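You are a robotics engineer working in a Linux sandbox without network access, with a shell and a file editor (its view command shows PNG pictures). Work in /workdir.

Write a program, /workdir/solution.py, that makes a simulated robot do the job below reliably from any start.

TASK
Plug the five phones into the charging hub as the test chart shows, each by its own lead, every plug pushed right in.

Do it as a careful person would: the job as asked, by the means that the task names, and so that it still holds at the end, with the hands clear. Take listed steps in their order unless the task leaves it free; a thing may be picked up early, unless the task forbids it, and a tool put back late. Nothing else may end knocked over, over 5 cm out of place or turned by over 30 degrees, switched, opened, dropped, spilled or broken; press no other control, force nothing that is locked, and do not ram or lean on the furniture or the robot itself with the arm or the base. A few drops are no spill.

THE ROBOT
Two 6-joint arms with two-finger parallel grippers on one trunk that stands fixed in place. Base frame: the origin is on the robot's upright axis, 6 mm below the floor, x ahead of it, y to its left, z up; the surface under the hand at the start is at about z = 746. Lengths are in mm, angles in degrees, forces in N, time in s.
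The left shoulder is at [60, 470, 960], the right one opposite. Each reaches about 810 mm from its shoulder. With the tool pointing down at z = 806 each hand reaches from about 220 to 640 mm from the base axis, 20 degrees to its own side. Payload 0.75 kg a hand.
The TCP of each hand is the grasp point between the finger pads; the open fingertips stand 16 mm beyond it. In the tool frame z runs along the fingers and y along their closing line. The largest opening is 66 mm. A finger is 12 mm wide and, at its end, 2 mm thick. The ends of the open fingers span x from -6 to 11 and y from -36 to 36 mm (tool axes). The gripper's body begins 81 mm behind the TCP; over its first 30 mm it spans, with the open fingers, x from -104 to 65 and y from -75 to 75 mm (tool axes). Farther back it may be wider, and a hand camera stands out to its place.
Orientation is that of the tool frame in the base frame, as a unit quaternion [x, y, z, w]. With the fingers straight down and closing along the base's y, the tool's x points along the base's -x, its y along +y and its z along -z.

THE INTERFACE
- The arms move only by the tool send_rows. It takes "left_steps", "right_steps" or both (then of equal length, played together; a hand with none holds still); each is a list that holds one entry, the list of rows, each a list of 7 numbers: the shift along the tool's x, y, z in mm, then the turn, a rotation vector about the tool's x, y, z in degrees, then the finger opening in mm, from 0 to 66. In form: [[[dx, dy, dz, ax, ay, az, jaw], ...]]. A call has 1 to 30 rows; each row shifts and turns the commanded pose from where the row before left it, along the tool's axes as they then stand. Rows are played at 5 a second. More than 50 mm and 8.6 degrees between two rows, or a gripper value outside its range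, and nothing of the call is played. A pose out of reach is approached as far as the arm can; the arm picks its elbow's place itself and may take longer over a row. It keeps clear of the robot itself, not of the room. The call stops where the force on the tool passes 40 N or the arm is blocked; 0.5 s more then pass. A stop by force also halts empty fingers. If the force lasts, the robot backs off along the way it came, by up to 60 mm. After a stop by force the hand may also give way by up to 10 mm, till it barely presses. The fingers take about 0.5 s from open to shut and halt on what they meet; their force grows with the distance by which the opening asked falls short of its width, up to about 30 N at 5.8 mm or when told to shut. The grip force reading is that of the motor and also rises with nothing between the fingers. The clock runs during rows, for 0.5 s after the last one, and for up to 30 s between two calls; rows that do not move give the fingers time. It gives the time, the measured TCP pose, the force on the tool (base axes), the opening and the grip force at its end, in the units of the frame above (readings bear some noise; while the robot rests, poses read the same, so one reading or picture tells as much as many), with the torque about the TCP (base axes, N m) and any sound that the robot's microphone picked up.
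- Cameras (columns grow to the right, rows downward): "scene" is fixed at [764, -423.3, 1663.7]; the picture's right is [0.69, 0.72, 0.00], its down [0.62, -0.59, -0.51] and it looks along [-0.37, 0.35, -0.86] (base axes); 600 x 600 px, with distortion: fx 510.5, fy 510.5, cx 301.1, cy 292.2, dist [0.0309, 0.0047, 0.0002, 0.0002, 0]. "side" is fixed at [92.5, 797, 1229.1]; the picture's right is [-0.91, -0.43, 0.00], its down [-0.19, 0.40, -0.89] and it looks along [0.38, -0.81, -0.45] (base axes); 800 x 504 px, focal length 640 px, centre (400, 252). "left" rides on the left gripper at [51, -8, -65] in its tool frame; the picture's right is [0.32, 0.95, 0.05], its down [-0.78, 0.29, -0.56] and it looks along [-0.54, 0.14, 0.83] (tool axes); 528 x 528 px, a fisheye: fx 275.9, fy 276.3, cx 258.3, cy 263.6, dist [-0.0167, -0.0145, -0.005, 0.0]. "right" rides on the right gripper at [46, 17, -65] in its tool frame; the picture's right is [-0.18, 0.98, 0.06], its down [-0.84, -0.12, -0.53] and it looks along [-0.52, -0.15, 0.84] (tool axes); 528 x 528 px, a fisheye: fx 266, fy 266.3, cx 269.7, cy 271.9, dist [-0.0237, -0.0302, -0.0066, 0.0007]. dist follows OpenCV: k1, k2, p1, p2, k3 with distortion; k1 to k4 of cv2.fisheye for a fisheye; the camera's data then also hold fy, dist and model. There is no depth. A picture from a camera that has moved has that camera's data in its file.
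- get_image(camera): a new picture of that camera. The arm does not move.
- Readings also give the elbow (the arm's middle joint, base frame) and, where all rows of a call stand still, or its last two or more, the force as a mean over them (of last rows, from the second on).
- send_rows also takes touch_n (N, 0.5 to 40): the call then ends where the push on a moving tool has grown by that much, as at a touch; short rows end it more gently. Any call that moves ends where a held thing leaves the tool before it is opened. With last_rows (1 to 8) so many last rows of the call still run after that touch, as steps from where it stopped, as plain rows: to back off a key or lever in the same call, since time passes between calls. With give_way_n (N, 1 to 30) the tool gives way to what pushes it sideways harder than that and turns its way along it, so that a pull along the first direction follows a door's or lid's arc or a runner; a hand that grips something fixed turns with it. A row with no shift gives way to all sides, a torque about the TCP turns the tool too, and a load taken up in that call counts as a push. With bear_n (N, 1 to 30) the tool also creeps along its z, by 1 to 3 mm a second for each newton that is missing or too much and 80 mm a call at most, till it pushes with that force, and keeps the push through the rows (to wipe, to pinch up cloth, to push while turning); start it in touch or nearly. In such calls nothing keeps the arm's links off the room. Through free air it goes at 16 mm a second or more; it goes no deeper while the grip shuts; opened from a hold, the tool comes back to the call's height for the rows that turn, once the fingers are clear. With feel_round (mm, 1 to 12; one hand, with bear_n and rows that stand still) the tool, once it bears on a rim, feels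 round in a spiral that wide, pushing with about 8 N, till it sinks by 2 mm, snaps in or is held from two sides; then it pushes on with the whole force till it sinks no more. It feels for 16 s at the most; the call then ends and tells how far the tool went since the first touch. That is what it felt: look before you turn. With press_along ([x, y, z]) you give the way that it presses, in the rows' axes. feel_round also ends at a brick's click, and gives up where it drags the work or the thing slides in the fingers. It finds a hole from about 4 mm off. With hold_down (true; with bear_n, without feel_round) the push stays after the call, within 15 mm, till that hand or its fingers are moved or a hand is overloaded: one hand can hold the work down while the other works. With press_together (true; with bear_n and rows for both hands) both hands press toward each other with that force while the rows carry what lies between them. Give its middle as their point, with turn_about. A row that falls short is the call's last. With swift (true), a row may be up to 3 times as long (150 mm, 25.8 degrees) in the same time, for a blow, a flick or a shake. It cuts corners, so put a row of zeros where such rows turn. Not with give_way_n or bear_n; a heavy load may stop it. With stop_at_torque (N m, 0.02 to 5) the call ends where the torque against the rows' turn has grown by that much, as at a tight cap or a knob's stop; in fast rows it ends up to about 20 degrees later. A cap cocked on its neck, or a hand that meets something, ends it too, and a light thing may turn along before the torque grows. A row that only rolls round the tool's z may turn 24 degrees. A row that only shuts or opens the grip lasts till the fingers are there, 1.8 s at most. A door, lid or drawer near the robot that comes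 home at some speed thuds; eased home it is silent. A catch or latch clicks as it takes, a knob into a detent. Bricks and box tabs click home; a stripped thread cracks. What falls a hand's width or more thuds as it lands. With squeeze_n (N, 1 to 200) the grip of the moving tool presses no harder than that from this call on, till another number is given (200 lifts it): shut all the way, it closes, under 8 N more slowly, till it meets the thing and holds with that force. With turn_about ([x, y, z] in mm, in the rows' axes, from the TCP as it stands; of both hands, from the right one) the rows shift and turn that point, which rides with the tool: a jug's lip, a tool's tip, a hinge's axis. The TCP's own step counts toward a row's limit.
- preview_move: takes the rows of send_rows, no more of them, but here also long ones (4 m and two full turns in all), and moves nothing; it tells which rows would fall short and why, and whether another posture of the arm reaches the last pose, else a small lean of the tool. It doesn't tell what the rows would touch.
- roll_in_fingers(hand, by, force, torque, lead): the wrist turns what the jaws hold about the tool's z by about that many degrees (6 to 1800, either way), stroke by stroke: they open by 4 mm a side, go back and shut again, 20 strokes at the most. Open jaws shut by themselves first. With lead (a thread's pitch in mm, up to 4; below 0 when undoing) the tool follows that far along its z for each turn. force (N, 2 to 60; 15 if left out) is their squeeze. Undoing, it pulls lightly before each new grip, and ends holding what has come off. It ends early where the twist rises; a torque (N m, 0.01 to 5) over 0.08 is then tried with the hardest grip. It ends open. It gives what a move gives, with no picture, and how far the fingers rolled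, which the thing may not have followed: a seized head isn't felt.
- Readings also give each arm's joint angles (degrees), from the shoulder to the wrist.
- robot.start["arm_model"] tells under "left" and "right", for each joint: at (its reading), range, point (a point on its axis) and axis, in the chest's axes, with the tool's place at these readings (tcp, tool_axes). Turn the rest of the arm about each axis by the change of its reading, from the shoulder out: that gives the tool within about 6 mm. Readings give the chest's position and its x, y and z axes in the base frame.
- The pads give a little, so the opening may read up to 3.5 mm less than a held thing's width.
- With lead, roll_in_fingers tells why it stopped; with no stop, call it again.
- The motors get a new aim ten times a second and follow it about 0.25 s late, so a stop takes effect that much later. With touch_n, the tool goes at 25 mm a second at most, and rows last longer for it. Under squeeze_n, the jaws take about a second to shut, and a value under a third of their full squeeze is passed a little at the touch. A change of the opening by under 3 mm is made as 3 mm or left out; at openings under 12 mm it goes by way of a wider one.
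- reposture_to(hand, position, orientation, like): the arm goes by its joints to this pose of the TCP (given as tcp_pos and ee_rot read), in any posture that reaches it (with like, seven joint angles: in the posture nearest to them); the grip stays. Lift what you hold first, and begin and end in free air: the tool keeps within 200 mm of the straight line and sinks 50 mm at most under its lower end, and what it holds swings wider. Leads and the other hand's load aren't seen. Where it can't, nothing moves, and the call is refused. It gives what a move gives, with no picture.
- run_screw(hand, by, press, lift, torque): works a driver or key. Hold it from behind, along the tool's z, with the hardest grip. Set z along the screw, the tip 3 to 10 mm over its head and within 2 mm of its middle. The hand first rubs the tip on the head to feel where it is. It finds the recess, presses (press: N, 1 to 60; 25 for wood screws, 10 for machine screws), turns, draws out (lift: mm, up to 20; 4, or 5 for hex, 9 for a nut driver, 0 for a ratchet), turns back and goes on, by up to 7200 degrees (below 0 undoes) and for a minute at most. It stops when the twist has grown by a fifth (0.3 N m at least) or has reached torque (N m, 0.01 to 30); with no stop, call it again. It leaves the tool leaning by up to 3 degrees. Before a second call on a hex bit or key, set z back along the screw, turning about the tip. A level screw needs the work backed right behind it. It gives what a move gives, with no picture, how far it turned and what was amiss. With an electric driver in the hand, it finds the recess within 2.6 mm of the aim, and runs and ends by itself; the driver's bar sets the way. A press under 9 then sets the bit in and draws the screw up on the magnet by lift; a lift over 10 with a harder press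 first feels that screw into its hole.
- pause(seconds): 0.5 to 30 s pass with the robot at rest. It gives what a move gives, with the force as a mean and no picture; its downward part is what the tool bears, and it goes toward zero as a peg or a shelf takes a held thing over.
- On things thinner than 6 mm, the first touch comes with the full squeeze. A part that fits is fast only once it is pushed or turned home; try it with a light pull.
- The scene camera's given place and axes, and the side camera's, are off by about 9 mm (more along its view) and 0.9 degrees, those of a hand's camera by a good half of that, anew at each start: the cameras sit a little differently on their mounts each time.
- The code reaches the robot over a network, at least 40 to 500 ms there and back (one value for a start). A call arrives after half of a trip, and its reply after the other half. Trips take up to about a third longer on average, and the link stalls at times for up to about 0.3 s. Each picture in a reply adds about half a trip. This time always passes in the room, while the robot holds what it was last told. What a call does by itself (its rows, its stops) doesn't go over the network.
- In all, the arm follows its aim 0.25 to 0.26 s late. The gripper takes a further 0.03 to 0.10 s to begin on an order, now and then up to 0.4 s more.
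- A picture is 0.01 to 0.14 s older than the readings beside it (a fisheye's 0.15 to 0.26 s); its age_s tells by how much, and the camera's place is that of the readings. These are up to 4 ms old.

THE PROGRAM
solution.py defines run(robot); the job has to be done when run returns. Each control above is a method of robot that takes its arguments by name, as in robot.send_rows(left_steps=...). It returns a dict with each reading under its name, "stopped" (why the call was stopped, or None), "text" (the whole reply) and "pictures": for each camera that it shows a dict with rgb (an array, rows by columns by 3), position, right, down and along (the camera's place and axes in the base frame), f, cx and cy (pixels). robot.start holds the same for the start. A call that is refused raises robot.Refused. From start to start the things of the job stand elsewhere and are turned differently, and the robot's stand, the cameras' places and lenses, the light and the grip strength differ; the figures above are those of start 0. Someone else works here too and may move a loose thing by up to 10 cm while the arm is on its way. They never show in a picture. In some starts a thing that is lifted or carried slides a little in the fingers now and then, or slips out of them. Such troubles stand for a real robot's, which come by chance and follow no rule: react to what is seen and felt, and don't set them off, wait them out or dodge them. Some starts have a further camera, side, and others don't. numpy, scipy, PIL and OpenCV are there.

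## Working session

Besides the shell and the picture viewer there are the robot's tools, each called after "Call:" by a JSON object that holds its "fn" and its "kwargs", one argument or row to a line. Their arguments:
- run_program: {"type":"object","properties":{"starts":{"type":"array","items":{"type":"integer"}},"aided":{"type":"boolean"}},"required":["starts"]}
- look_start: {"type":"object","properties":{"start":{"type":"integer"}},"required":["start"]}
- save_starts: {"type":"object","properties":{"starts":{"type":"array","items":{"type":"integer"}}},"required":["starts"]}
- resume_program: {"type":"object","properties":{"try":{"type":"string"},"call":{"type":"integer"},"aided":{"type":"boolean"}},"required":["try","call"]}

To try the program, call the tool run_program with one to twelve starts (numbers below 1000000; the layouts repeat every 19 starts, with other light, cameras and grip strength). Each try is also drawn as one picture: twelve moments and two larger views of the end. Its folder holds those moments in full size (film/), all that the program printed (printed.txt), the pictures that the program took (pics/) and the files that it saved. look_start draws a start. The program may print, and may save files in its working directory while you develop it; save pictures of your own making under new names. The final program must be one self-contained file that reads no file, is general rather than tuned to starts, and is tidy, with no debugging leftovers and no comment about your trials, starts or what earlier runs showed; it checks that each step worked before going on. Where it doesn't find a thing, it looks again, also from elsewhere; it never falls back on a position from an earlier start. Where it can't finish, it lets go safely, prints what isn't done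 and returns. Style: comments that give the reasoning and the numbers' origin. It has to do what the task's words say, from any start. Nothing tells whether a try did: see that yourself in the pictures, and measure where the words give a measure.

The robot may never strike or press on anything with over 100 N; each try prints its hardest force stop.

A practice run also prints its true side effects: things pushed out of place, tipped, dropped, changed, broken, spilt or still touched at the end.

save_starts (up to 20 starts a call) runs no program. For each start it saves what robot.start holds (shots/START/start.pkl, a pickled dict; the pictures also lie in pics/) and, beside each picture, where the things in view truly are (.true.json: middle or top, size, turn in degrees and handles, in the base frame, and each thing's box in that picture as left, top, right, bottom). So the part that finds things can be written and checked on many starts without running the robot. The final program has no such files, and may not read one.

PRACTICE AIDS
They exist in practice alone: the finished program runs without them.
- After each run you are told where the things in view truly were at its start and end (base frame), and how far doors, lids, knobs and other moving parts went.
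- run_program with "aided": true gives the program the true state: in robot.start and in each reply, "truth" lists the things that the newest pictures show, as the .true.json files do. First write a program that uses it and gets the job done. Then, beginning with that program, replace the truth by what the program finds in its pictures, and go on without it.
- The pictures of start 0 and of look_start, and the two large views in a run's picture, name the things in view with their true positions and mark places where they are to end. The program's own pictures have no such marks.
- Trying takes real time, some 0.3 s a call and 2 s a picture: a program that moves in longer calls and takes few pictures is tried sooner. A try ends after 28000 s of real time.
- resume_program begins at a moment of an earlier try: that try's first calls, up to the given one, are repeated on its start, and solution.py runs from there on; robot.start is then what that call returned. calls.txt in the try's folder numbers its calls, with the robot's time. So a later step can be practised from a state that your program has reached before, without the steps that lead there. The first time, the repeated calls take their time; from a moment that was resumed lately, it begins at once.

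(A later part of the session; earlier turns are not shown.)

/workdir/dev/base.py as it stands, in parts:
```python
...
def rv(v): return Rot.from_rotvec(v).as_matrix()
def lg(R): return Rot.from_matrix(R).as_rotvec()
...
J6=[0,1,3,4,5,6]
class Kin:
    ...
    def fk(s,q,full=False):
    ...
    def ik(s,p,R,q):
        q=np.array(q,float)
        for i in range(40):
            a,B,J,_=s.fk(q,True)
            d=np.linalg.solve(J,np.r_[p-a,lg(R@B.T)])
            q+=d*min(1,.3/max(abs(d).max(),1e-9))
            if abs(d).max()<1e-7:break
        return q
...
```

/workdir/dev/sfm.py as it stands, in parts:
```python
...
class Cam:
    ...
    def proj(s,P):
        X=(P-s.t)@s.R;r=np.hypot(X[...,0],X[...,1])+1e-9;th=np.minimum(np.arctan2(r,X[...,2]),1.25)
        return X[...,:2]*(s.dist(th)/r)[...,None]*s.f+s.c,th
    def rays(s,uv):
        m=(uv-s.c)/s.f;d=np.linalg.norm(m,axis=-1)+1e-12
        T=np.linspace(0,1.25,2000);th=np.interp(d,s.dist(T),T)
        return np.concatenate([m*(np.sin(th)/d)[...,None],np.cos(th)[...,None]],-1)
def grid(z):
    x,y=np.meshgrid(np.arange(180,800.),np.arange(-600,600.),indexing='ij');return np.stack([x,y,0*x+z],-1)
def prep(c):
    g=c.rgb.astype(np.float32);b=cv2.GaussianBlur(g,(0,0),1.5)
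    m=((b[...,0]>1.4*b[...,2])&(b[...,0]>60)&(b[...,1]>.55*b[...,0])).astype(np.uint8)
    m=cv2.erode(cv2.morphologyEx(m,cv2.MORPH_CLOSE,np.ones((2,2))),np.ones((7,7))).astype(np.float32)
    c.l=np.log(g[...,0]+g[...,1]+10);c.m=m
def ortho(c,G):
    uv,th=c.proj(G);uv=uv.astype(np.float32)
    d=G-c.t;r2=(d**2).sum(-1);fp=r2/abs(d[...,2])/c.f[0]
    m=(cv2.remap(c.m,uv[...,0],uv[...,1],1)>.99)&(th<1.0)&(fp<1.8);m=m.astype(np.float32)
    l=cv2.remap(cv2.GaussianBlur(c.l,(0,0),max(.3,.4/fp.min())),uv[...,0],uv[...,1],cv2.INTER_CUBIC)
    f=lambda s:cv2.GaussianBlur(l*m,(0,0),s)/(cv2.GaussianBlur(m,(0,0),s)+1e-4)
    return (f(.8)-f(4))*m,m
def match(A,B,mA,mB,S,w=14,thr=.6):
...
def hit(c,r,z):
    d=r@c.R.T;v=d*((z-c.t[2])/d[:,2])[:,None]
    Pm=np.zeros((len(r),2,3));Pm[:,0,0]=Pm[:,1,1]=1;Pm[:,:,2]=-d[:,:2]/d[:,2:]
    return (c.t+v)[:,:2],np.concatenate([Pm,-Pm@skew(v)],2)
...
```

```bash
cd /workdir/dev; cat > an4.py <<'E'
from sfm import *
from scipy.optimize import least_squares
for run in sys.argv[1:]:
  st,LOG=pickle.load(open(f'/workdir/runs/{run}/log.pkl','rb'))
  C,P0,H,M,z=pickle.load(open(f'/workdir/runs/{run}/sfm.pkl','rb'))
  P=[e for e in LOG if e['kind']=='pic'];D=[];K={};Mt={}
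  for h in('left','right'):
    k=K[h]=Kin(st,h);c=Cam(st['pictures'][h]);tc=k.R0.T@(c.t-k.p0);Rc=k.R0.T@c.R;Mt[h]=tc,Rc
    for i,e in enumerate(P):
        Hi=H[6*i:6*i+6,6*i:6*i+6]
        if e['h']!=h or Hi[0,0]==0 or np.linalg.inv(Hi)[0,0]>.15**2 or e['tag'][0]=='j':continue
        R=P0[i][1]@Rc.T;p=P0[i][0]-R@tc;qr=np.radians(e['r'][h+'_joint angles'])[J6]
        if qr[2]<.35:continue
        q=k.ik(p,R,qr)
        _,_,J,Pt=k.fk(q,True);A=J[3:].T
        ms=[(.8,(Pt[1]+Pt[2])/2*.6+.4*Pt[2],1),(.75,Pt[3],2),(.9,Pt[4]+(p-Pt[4])*.42-R[:,0]*10,5)]
        g=np.array([sum(m*9.81e-3*np.cross(c-Pt[j],[0,0,-1])@A[j] for m,c,l in ms if l>=j) for j in range(6)])
        D.append(dict(i=i,h=h,q=q,g=g,dq=np.degrees(q-qr)))
  def res(x):
    o=[]
    for d in D:
        y=x[:18] if d['h']=='left' else x[18:36];k=K[d['h']];tc,Rc=Mt[d['h']]
        q=d['q']+y[:6]*.03+y[12:18]*[.003,.003,.003,.02,.02,.02]*d['g']
        p,R,J,_=k.fk(q,True)
        o0=np.array([400,0,z]);B=rv([0,0,x[36]*.1]);tt,RR=C[d['i']];tt=o0+B@(tt-o0)*(1+x[40]*.1)+x[37:40]*30
        RT=B@RR@(rv(y[9:12]*.006)@Rc).T;pT=tt-RT@(tc+y[6:9]*4)
        o.append(np.degrees(np.linalg.solve(J,np.r_[pT-p,lg(RT@R.T)])))
    return np.array(o)
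  sg=np.array([.03,.05,.1,.1,.1,.1])
  def f(x):
      r=(res(x)/sg).ravel();return np.r_[np.sign(r)*np.sqrt(4*np.log1p(r*r/4)),x]
  s=least_squares(lambda x:np.r_[(res(x)/sg/3).ravel(),x],np.zeros(41),max_nfev=8);s=least_squares(f,s.x,max_nfev=20);r=res(s.x)
  print(run,'dz',s.x[39]*30,'scale',s.x[40]*.1,'mad',np.median(abs(r),0).round(3)*1.5)
  for y in(s.x[:18],s.x[18:36]):print('  off',np.degrees(y[:6]*.03).round(2),'he',(y[6:9]*4).round(1),np.degrees(y[9:12]*.006).round(2),'g',np.degrees(y[12:18]*[.003,.003,.003,.02,.02,.02]).round(2))
  for d,x in zip(D,r):
      if abs(x/sg).max()>4 or (run==sys.argv[1] and d['i']<14):print(d['i'],d['h'][0],np.degrees(d['q']).round(),x.round(2),d['g'][[1,3,4,5]].round(2),abs(d['dq']).max().round(2))
E
time python3 an4.py 003_start3 003_start2 003_start5
```

```text
003_start3 dz 3.039912954969966 scale -0.009832832541419756 mad [0.0735 0.135  0.144  0.1125 0.165  0.117 ]
  off [ 0.42 -0.21 -0.86  1.36 -2.13  3.36] he [-4.8  1.2  3.1] [-0.05  0.02 -0.14] g [-0.    0.    0.17  0.74 -1.28  0.14]
  off [-1.63 -0.06 -0.59  2.54 -0.25  1.23] he [ 5.5  1.  -1.9] [-0.1   0.14  0.05] g [-0.   -0.02  0.04 -0.19 -0.24  0.4 ]
0 l [ 2. 22. 99.  7. 62. 42.] [ 0.02  0.49 -0.73 -0.11  0.65 -0.01] [ 7.2  -0.02  0.02  0.  ] 0.14
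1 l [ 16.  31.  76.   3.  66. -32.] [ 0.03  0.01  0.01  0.14  0.42 -0.13] [ 8.58 -0.08  0.16 -0.  ] 0.08
2 l [  9.  20. 100.   4.  71.   2.] [-0.06  0.02 -0.01 -0.28  0.31 -0.01] [ 6.95 -0.04 -0.06  0.01] 0.09
3 l [ 35.  13. 103. -14.  70.  19.] [-0.04 -0.81  1.1  -0.29 -0.48 -0.08] [ 6.49  0.17  0.   -0.02] 0.09
4 l [ 14.  48.  47. -15.  93.  -9.] [ 0.15  0.03 -0.   -0.33 -0.11  0.08] [ 9.78  0.18 -0.02 -0.02] 0.08
5 l [31. 34. 72. -9. 84. 60.] [ 0.27 -0.26  0.44 -0.35 -0.31  0.27] [ 8.56  0.19 -0.09 -0.02] 0.06
6 l [ 28.  -1. 126. -12.  49.  -8.] [-0.54 -0.64  0.86  0.2  -0.15 -0.87] [ 4.75  0.08  0.16 -0.02] 0.11
7 l [26. 28. 76. -7. 79. 28.] [ 0.21 -0.22  0.32 -0.2   0.    0.14] [ 8.23  0.12  0.03 -0.01] 0.1
8 l [ 11.  11. 107.  -1.  76.  39.] [-0.18 -0.02 -0.13 -0.35  0.26 -0.17] [ 6.02  0.06 -0.1  -0.01] 0.07
9 l [ 38.  10. 103. -11.  64.  79.] [-0.05 -0.42  0.38  0.09 -0.08 -0.32] [6.29 0.2  0.05 0.  ] 0.09
10 l [ 36.  13. 103.  -7.  53.  61.] [ 0.01 -0.45  0.51  0.37  0.05 -0.46] [6.59 0.13 0.18 0.01] 0.13
11 l [ 11.   9. 106.  10.  71.  53.] [-0.12  0.12 -0.35 -0.13  0.58 -0.03] [ 6.02 -0.05 -0.03  0.  ] 0.15
12 l [ 19.  32.  74.  -9.  64. -24.] [ 0.02 -0.13  0.29  0.12  0.03 -0.18] [ 8.73  0.06  0.2  -0.02] 0.07
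13 l [  1.  31.  77.  12.  70. -29.] [ 0.07  0.57 -0.96 -0.05  1.01  0.18] [ 8.46 -0.18  0.1   0.01] 0.08
14 l [56. 19. 97. -0. 64. 59.] [-0.88  0.01 -0.03 -0.01  0.03  0.11] [ 7.09  0.07  0.04 -0.  ] 0.09
15 l [64. 48. 47. -0. 85. 66.] [-0.75  0.01 -0.1   0.06  0.04  0.35] [ 9.81  0.09  0.03 -0.  ] 0.07
16 l [58. 35. 86. -0. 59. 61.] [-0.87  0.06 -0.03  0.19  0.05 -0.01] [ 8.33  0.07  0.03 -0.  ] 0.07
17 l [57. 39. 87. -0. 54. 61.] [-0.8   0.06 -0.01  0.23  0.03 -0.02] [8.47 0.07 0.05 0.  ] 0.05
20 l [61. 71. 24.  4. 87. 64.] [-0.6  -0.08 -0.1   0.02 -0.07  0.56] [10.68  0.03  0.01 -0.  ] 0.22
22 l [60. 40. 85. -6. 54. 95.] [-0.84  0.13 -0.2   0.08  0.03 -0.02] [8.57 0.12 0.   0.  ] 0.1
23 l [ 62.  37.  84. -17.  55.  74.] [-0.82 -0.02  0.03 -0.01 -0.24 -0.  ] [ 8.57  0.22  0.06 -0.  ] 0.08
26 l [44. 30. 95. -5. 52. 50.] [ 0.29 -0.72  1.23  0.24 -0.46 -0.  ] [ 7.82  0.09  0.09 -0.  ] 0.05
27 l [ 49.  24. 111. -30.  29.  57.] [ 0.28 -0.57  1.3  -0.1  -0.74  0.14] [ 7.04  0.16  0.19 -0.  ] 0.11
93 r [  3.  42.  55.  14.  87. -25.] [ 0.02 -0.02  0.32  0.05 -0.59  0.08] [ 9.42 -0.21  0.04  0.02] 0.06
96 r [ 15.  63.  20.   3. 109. -18.] [ 0.07 -0.13 -0.03  0.03 -0.66  0.22] [10.41 -0.07 -0.07  0.01] 1.44
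99 r [ 49.  12. 108.  -0.  60.  46.] [-0.14 -0.04 -0.13  0.03  0.16 -0.2 ] [6.24 0.06 0.06 0.  ] 0.07
003_start2 dz 3.133879092397883 scale 0.011266705672739071 mad [0.051  0.147  0.195  0.105  0.1635 0.123 ]
  off [-2.07  0.17 -0.3   4.59  0.64 -0.63] he [ 2.4  5.3 -1.9] [-0.3  -0.18 -0.01] g [-0.   -0.04  0.07 -0.26 -0.7  -0.14]
  off [ 0.23  0.55 -0.73 -0.04 -1.34 -1.52] he [-4.7 -1.8 -0.7] [-0.92  0.   -0.06] g [ 0.   -0.07  0.09  0.26 -0.22  0.79]
0 l [  2.  22. 100.   7.  61.  42.] [ 0.03  0.41 -0.4   0.09  0.31 -0.07] [ 7.16 -0.02  0.02  0.  ] 0.09
3 l [ 35.  14. 103. -15.  69.  19.] [ 0.02 -0.39  0.55 -0.12 -0.44  0.1 ] [ 6.51  0.18  0.01 -0.02] 0.04
6 l [ 28.  -0. 126. -12.  48.  -8.] [-0.04 -0.35  0.5  -0.04 -0.37 -0.08] [ 4.76  0.07  0.16 -0.02] 0.08
9 l [ 38.  10. 104. -12.  62.  80.] [-0.27 -0.03 -0.08  0.16 -0.07 -0.32] [6.27 0.2  0.05 0.  ] 0.08
11 l [ 11.   9. 107.  10.  70.  54.] [-0.06  0.22 -0.19 -0.02  0.15 -0.09] [ 6.01 -0.04 -0.03  0.  ] 0.08
13 l [  1.  30.  78.  13.  69. -29.] [ 0.16  0.26 -0.2  -0.09  0.32  0.18] [ 8.42 -0.18  0.1   0.01] 0.03
19 l [56. 68. 31. -0. 81. 62.] [ 0.11  0.52 -1.03 -0.11  0.57  0.39] [10.62  0.08  0.04 -0.  ] 0.46
85 r [ 24.  51.  35.   1. 100.  57.] [-0.03 -0.6   1.3  -0.03 -0.92 -0.17] [ 9.94  0.06 -0.04 -0.01] 0.21
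92 r [ 28.  15. 109.   7.  59.  43.] [-0.13 -0.05 -0.09 -0.07  0.12 -0.05] [ 6.34 -0.01  0.03  0.  ] 0.09
93 r [  3.  42.  54.  13.  87. -24.] [ 0.13  0.    0.14  0.07 -0.34  0.12] [ 9.47 -0.21  0.04  0.02] 0.14
96 r [ 15.  63.  22.   3. 108. -18.] [ 0.16 -0.59  0.07 -0.37 -1.28  0.24] [10.41 -0.07 -0.08  0.01] 0.26
105 r [54. 70. 26.  6. 89. 48.] [ 0.03 -1.45  2.7  -0.25 -1.7  -0.07] [10.65 -0.01 -0.    0.  ] 0.74
003_start5 dz 0.10815443660687674 scale 0.019968851613176047 mad [0.024  0.0735 0.138  0.0525 0.1095 0.09  ]
  off [-0.62 -0.84  1.37 -1.21  2.18 -1.06] he [-1.  -1.3 -3.9] [-0.9  -0.02  0.05] g [-0.    0.08 -0.27  0.14 -0.3   0.77]
  off [ 0.82  0.09 -0.45  0.07 -0.87 -1.97] he [  3.6  -0.9 -12. ] [-1.03  0.22 -0.07] g [-0.   -0.    0.06  0.03 -0.08 -0.3 ]
9 l [ 38.  11. 104. -12.  61.  80.] [ 0.14  0.1   0.06 -0.09  0.14  0.11] [6.34 0.2  0.05 0.  ] 0.05
20 l [49. 68. 28.  1. 83. 56.] [ 0.15 -0.87  1.88  0.12 -0.9  -0.03] [10.67  0.06  0.06  0.  ] 0.27
28 l [ 44.  37.  89. -34.  41.  75.] [-0.1  -0.12 -0.02  0.44 -0.02 -0.58] [ 8.55  0.27  0.11 -0.  ] 0.08
85 r [24. 51. 37.  1. 99. 57.] [ 0.01 -0.3   0.52  0.04 -0.34 -0.06] [ 9.95  0.06 -0.04 -0.01] 0.05
93 r [  3.  42.  56.  14.  85. -25.] [-0.01 -0.46  0.72 -0.02 -0.58 -0.09] [ 9.44 -0.21  0.04  0.02] 0.14
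real	0m27.490s
user	0m34.278s
sys	0m0.349s
```

```bash
cd /workdir/dev; cat > an5.py <<'E'
from sfm import *
import copy
NP=6+6+6+4+5+3
def pose(k,Mt,y,q,g,e):
    qq=q+y[:6]+y[12:18]*g+e
    p,R,J,Pt=k.fk(qq,True);tc,Rc=Mt
    U=np.array([Pt[2]-Pt[1],Pt[4]-Pt[2],J[3:,1]]);U/=np.linalg.norm(U,axis=1)[:,None]
    t=p+R@(tc+y[6:9])+y[27:30]@U;RC=R@rv(y[9:12])@Rc
    A=J[3:].T;Jq=np.vstack([np.cross(A,t-Pt).T,A.T])
    G=np.zeros((10,NP));G[:6,:6]=Jq;G[:3,6:9]=R;G[3:6,9:12]=R;G[:6,12:18]=Jq*g;G[6:,18:22]=np.eye(4)
    G[:3,22:25]=np.eye(3);G[:3,25:27]=np.cross(np.eye(3)[:2],t-Pt[1]).T;G[3:5,25:27]=np.eye(2);G[:3,27:30]=U.T
    B=rv([*y[25:27],0])
    return Pt[1]+B@(t-Pt[1])+y[22:25],B@RC,G,Jq
def solve(V,M,x,sig,se,its=6,robust=True):
    n=len(V);N=2*NP+1
    for it in range(its+1):
        G=np.zeros((10*n,N+6*n))
        for i,c in enumerate(V):
            y=x[c.a*NP:(c.a+1)*NP];c.t,c.R,g,Jq=pose(c.kin,c.Mt,y,c.q,c.g,x[N+6*i:N+6*i+6])
            c.f=c.f0*(1+y[18]);c.c=c.c0+y[19:21];c.k=c.k0+[y[21],0,0,0]
            G[10*i:10*i+10,c.a*NP:(c.a+1)*NP]=g;G[10*i+2,N-1]=-1;G[10*i:10*i+6,N+6*i:N+6*i+6]=Jq
        if it==its:break
        z=z0+x[N-1];H=np.zeros((10*n,10*n));g=np.zeros(10*n);RR=[]
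        def hh(c,uv):
            r=c.rays(uv);p,J=hit(c,r,z);e=.01
            Ju=np.stack([(hit(c,c.rays(uv+d),z)[0]-p)/e for d in([e,0],[0,e])],2)
            rad=-np.einsum('nij,nj->ni',Ju,uv-c.c)
            return p,np.concatenate([J,rad[...,None],-Ju,(rad*np.arccos(r[:,2:])**2)[...,None]],2)
        for i,j,a,b in M:
            pa,Ja=hh(V[i],a);pb,Jb=hh(V[j],b);r=pa-pb;RR.append(r)
            hs=(V[i].t[2]+V[j].t[2]-2*z);Ja[:,:,2]-=r/hs;Jb[:,:,2]+=r/hs
            w=1/(1+(r**2).sum(1)/(.25 if it>1 or robust else 5)**2)/.3**2
            J=np.concatenate([Ja,-Jb],2);ix=np.r_[10*i:10*i+10,10*j:10*j+10]
            Jw=(J*w[:,None,None]).reshape(-1,20);H[np.ix_(ix,ix)]+=Jw.T@J.reshape(-1,20);g[ix]+=Jw.T@r.ravel()
        W=1/np.r_[sig,sig,10,np.tile(se,n)]**2
        if robust:W[N:]/=1+x[N:]**2*W[N:]/9
        HH=G.T@H@G+np.diag(W);x=x-np.linalg.solve(HH,G.T@g+W*x)
    return x,np.median(np.linalg.norm(np.concatenate(RR),axis=1)),np.sqrt(np.diag(np.linalg.inv(HH)))
for run in sys.argv[1:]:
  st,LOG=pickle.load(open(f'/workdir/runs/{run}/log.pkl','rb'))
  C,P0,H,M0,z0=pickle.load(open(f'/workdir/runs/{run}/sfm.pkl','rb'))
  P=[e for e in LOG if e['kind']=='pic'];V=[];idx={}
  for a,h in enumerate(('left','right')):
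    k=Kin(st,h);c=Cam(st['pictures'][h]);tc=k.R0.T@(c.t-k.p0);Rc=k.R0.T@c.R
    for i,e in enumerate(P):
        if e['h']!=h or e['tag'][0]=='j':continue
        c=Cam(e['pic']);R=c.R@Rc.T;p=c.t-R@tc;qr=np.radians(e['r'][h+'_joint angles'])[J6]
        if qr[2]<.55:continue
        c.q=k.ik(p,R,qr);_,_,J,Pt=k.fk(c.q,True);A=J[3:].T
        ms=[(.8,(Pt[1]+Pt[2])/2*.6+.4*Pt[2],1),(.75,Pt[3],2),(.9,Pt[4]+(p-Pt[4])*.42-R[:,0]*10,5)]
        c.g=np.array([sum(m*9.81e-3*np.cross(cc-Pt[j],[0,0,-1])@A[j] for m,cc,l in ms if l>=j) for j in range(6)])
        c.a=a;c.kin=k;c.Mt=tc,Rc;c.f0=c.f;c.c0=c.c;c.k0=c.k;c.i=i;prep(c);idx[i]=len(V);V.append(c)
  M=[(idx[i],idx[j],V[idx[i]].proj(a@V[idx[i]].R.T+V[idx[i]].t)[0],V[idx[j]].proj(b@V[idx[j]].R.T+V[idx[j]].t)[0]) for i,j,a,b in M0 if i in idx and j in idx]
  def S(sag=0,intr=0,base=0,link=0):return np.r_[[.03]*6,[4]*3,[.006]*3,np.array([.003]*3+[.02]*3)*sag,np.array([.01,2,2,.01])*intr,np.array([2,2,2,.005,.005])*base,np.array([2,2,2])*link]+1e-9
  se=np.radians([.04,.04,.06,.08,.08,.08]);N=2*NP+1
  x,_,_=solve(V,M,np.zeros(N+6*len(V)),S(),se,6,False)
  G=grid(z0+x[N-1]);O=[[a.astype(np.float16) for a in ortho(c,G)] for c in V];M=[]
  sm=np.array([o[1][::10,::10].ravel() for o in O],np.float32);ov=sm@sm.T
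  for i in range(len(V)):
      sc=np.sqrt(ov[i])*np.random.uniform(.2,1,len(V));sc[i]=0
      for j in np.argsort(-sc)[:10]:
          m=match(*[a.astype(np.float32) for a in(O[i][0],O[j][0],O[i][1],O[j][1])],4)
          X=lambda a:np.c_[a+[180,-600],np.full(len(a),z0+x[N-1])]
          if len(m)>=8:M.append((i,j,V[i].proj(X(m[:,:2]))[0],V[j].proj(X(m[:,2:]))[0]))
  for kw in({},dict(sag=1),dict(intr=1),dict(sag=1,intr=1),dict(sag=1,intr=1,base=1,link=1)):
      y,med,sd=solve(V,M,x,S(**kw),se,4)
      e=np.degrees(y[N:].reshape(-1,6));print(run,kw,'med %.3f'%med,'dz %.2f'%y[N-1],'res',e.std(0).round(3))
      if len(kw)>1:
        for u in(y[:NP],y[NP:2*NP]):print('   off',np.degrees(u[:6]).round(2),'he',u[6:9].round(1),np.degrees(u[9:12]).round(2),'g',np.degrees(u[12:18]).round(2),'in',u[18:22].round(3),'base',u[22:25].round(1),np.degrees(u[25:27]).round(2),u[27:].round(1))
E
time python3 an5.py 003_start3 003_start2 003_start5
```

```text
003_start3 {} med 0.143 dz 1.73 res [0.032 0.042 0.052 0.048 0.058 0.052]
003_start3 {'sag': 1} med 0.142 dz 1.10 res [0.027 0.039 0.053 0.041 0.053 0.053]
003_start3 {'intr': 1} med 0.132 dz 1.52 res [0.031 0.042 0.046 0.042 0.043 0.059]
003_start3 {'sag': 1, 'intr': 1} med 0.132 dz 0.91 res [0.026 0.041 0.047 0.036 0.041 0.058]
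   off [-0.08 -0.06 -0.63  1.16 -2.46  4.46] he [-3.5  1.1  4.5] [-0.21  0.07 -0.18] g [ 0.   -0.03  0.23  0.07 -0.08 -0.86] in [ 0.002  1.034  0.613 -0.001] base [-0.  0. -0.] [-0.  0.] [-0. -0.  0.]
   off [-1.31  0.13 -0.69  2.67 -0.71  1.09] he [ 5.5 -0.  -2. ] [-0.03 -0.01  0.05] g [ 0.   -0.03  0.15 -0.29 -0.19 -0.78] in [ 0.001  0.653  0.226 -0.001] base [ 0. -0.  0.] [0. 0.] [-0. -0. -0.]
003_start3 {'sag': 1, 'intr': 1, 'base': 1, 'link': 1} med 0.130 dz 1.80 res [0.018 0.016 0.022 0.023 0.03  0.039]
   off [ 0.03 -0.52 -0.06  1.03 -2.17  4.55] he [-3.4  0.4  4.6] [-0.16  0.07 -0.18] g [ 0.    0.02  0.01 -0.02 -0.22 -0.08] in [ 0.002  0.985  0.266 -0.001] base [-0.1  0.6  0.6] [-0.04  0.25] [-0. -0.  0.]
   off [-1.18 -0.24 -0.05  2.46 -0.47  1.3 ] he [ 5.5  0.5 -2.7] [-0.01 -0.    0.06] g [ 0.    0.02 -0.09 -0.24 -0.06 -0.16] in [ 0.002  0.667 -0.039 -0.001] base [ 0.1 -0.6 -0.6] [0.24 0.11] [-1.4 -0.9 -0.7]
003_start2 {} med 0.122 dz 2.05 res [0.024 0.054 0.059 0.05  0.084 0.054]
003_start2 {'sag': 1} med 0.121 dz 1.51 res [0.023 0.054 0.06  0.045 0.078 0.055]
003_start2 {'intr': 1} med 0.108 dz 1.78 res [0.02  0.046 0.047 0.033 0.057 0.046]
003_start2 {'sag': 1, 'intr': 1} med 0.108 dz 1.61 res [0.02  0.046 0.047 0.032 0.054 0.046]
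   off [-2.12 -0.4  -0.15  4.44  0.53 -0.25] he [2.2 4.4 0.2] [-0.51 -0.19 -0.02] g [ 0.   -0.01  0.16 -0.04 -0.13 -0.76] in [ 0.003  1.278  0.882 -0.001] base [0. 0. 0.] [-0.  0.] [-0. -0.  0.]
   off [ 0.4   0.18 -0.39  0.08 -1.27 -1.45] he [-5.1 -2.  -0.1] [-0.91 -0.25 -0.06] g [ 0.   -0.   -0.06  0.1  -0.    0.59] in [ 0.003  0.679  0.379 -0.001] base [-0. -0. -0.] [0. 0.] [-0. -0. -0.]
003_start2 {'sag': 1, 'intr': 1, 'base': 1, 'link': 1} med 0.105 dz 2.49 res [0.019 0.025 0.028 0.027 0.04  0.037]
   off [-1.88 -0.53  0.27  4.19  0.73 -0.14] he [2.6 3.7 1.1] [-0.47 -0.13 -0.02] g [ 0.    0.03 -0.01  0.23 -0.22  0.05] in [ 0.004  1.177  0.349 -0.001] base [0.2 0.9 1.3] [-0.29  0.  ] [ 0.2  0.3 -0.7]
   off [ 0.44 -0.02  0.09  0.05 -1.13 -1.31] he [-5.4 -1.7 -1. ] [-0.89 -0.25 -0.06] g [ 0.    0.01 -0.23  0.01 -0.08  0.83] in [ 0.003  0.688  0.163 -0.002] base [-0.2 -0.9 -1.4] [0.02 0.17] [-1.  -2.2 -0.5]
003_start5 {} med 0.127 dz -0.54 res [0.022 0.034 0.039 0.031 0.035 0.037]
003_start5 {'sag': 1} med 0.127 dz -0.16 res [0.021 0.026 0.037 0.03  0.034 0.039]
003_start5 {'intr': 1} med 0.112 dz -0.66 res [0.025 0.039 0.038 0.039 0.036 0.041]
003_start5 {'sag': 1, 'intr': 1} med 0.112 dz -0.16 res [0.022 0.026 0.035 0.037 0.035 0.045]
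   off [-0.67 -0.64  1.29 -1.2   2.12 -1.02] he [-0.6 -0.8 -4.3] [-1.05 -0.05  0.05] g [ 0.    0.06 -0.24  0.07 -0.23  0.71] in [ 0.003  0.625  0.071 -0.002] base [ 0. -0.  0.] [ 0. -0.] [ 0.  0. -0.]
   off [ 0.85  0.17 -0.31  0.15 -0.89 -2.08] he [  4.1  -0.4 -11.9] [-1.1   0.12 -0.08] g [ 0.   -0.   -0.03 -0.2   0.04 -0.25] in [ 0.001  1.005  0.32  -0.001] base [-0.  0. -0.] [-0. -0.] [-0.  0. -0.]
003_start5 {'sag': 1, 'intr': 1, 'base': 1, 'link': 1} med 0.111 dz -0.46 res [0.019 0.019 0.027 0.026 0.031 0.038]
   off [-0.58 -0.3   0.87 -0.98  1.99 -1.12] he [-0.6 -0.9 -3.6] [-1.04 -0.07  0.05] g [ 0.    0.02 -0.11 -0.02 -0.3   0.14] in [ 0.003  0.627  0.147 -0.002] base [0.1 0.2 1. ] [ 0.22 -0.05] [ 1.1  0.8 -0.4]
   off [ 0.76  0.17 -0.21  0.15 -0.9  -2.06] he [  4.1  -0.4 -12.4] [-1.11  0.15 -0.07] g [ 0.    0.01 -0.05 -0.08  0.03 -0.09] in [ 0.001  1.011  0.28  -0.001] base [-0.1 -0.2 -1. ] [ 0.04 -0.1 ] [-0.6 -0.4 -0.4]
real	0m51.345s
user	0m58.865s
sys	0m1.419s
```

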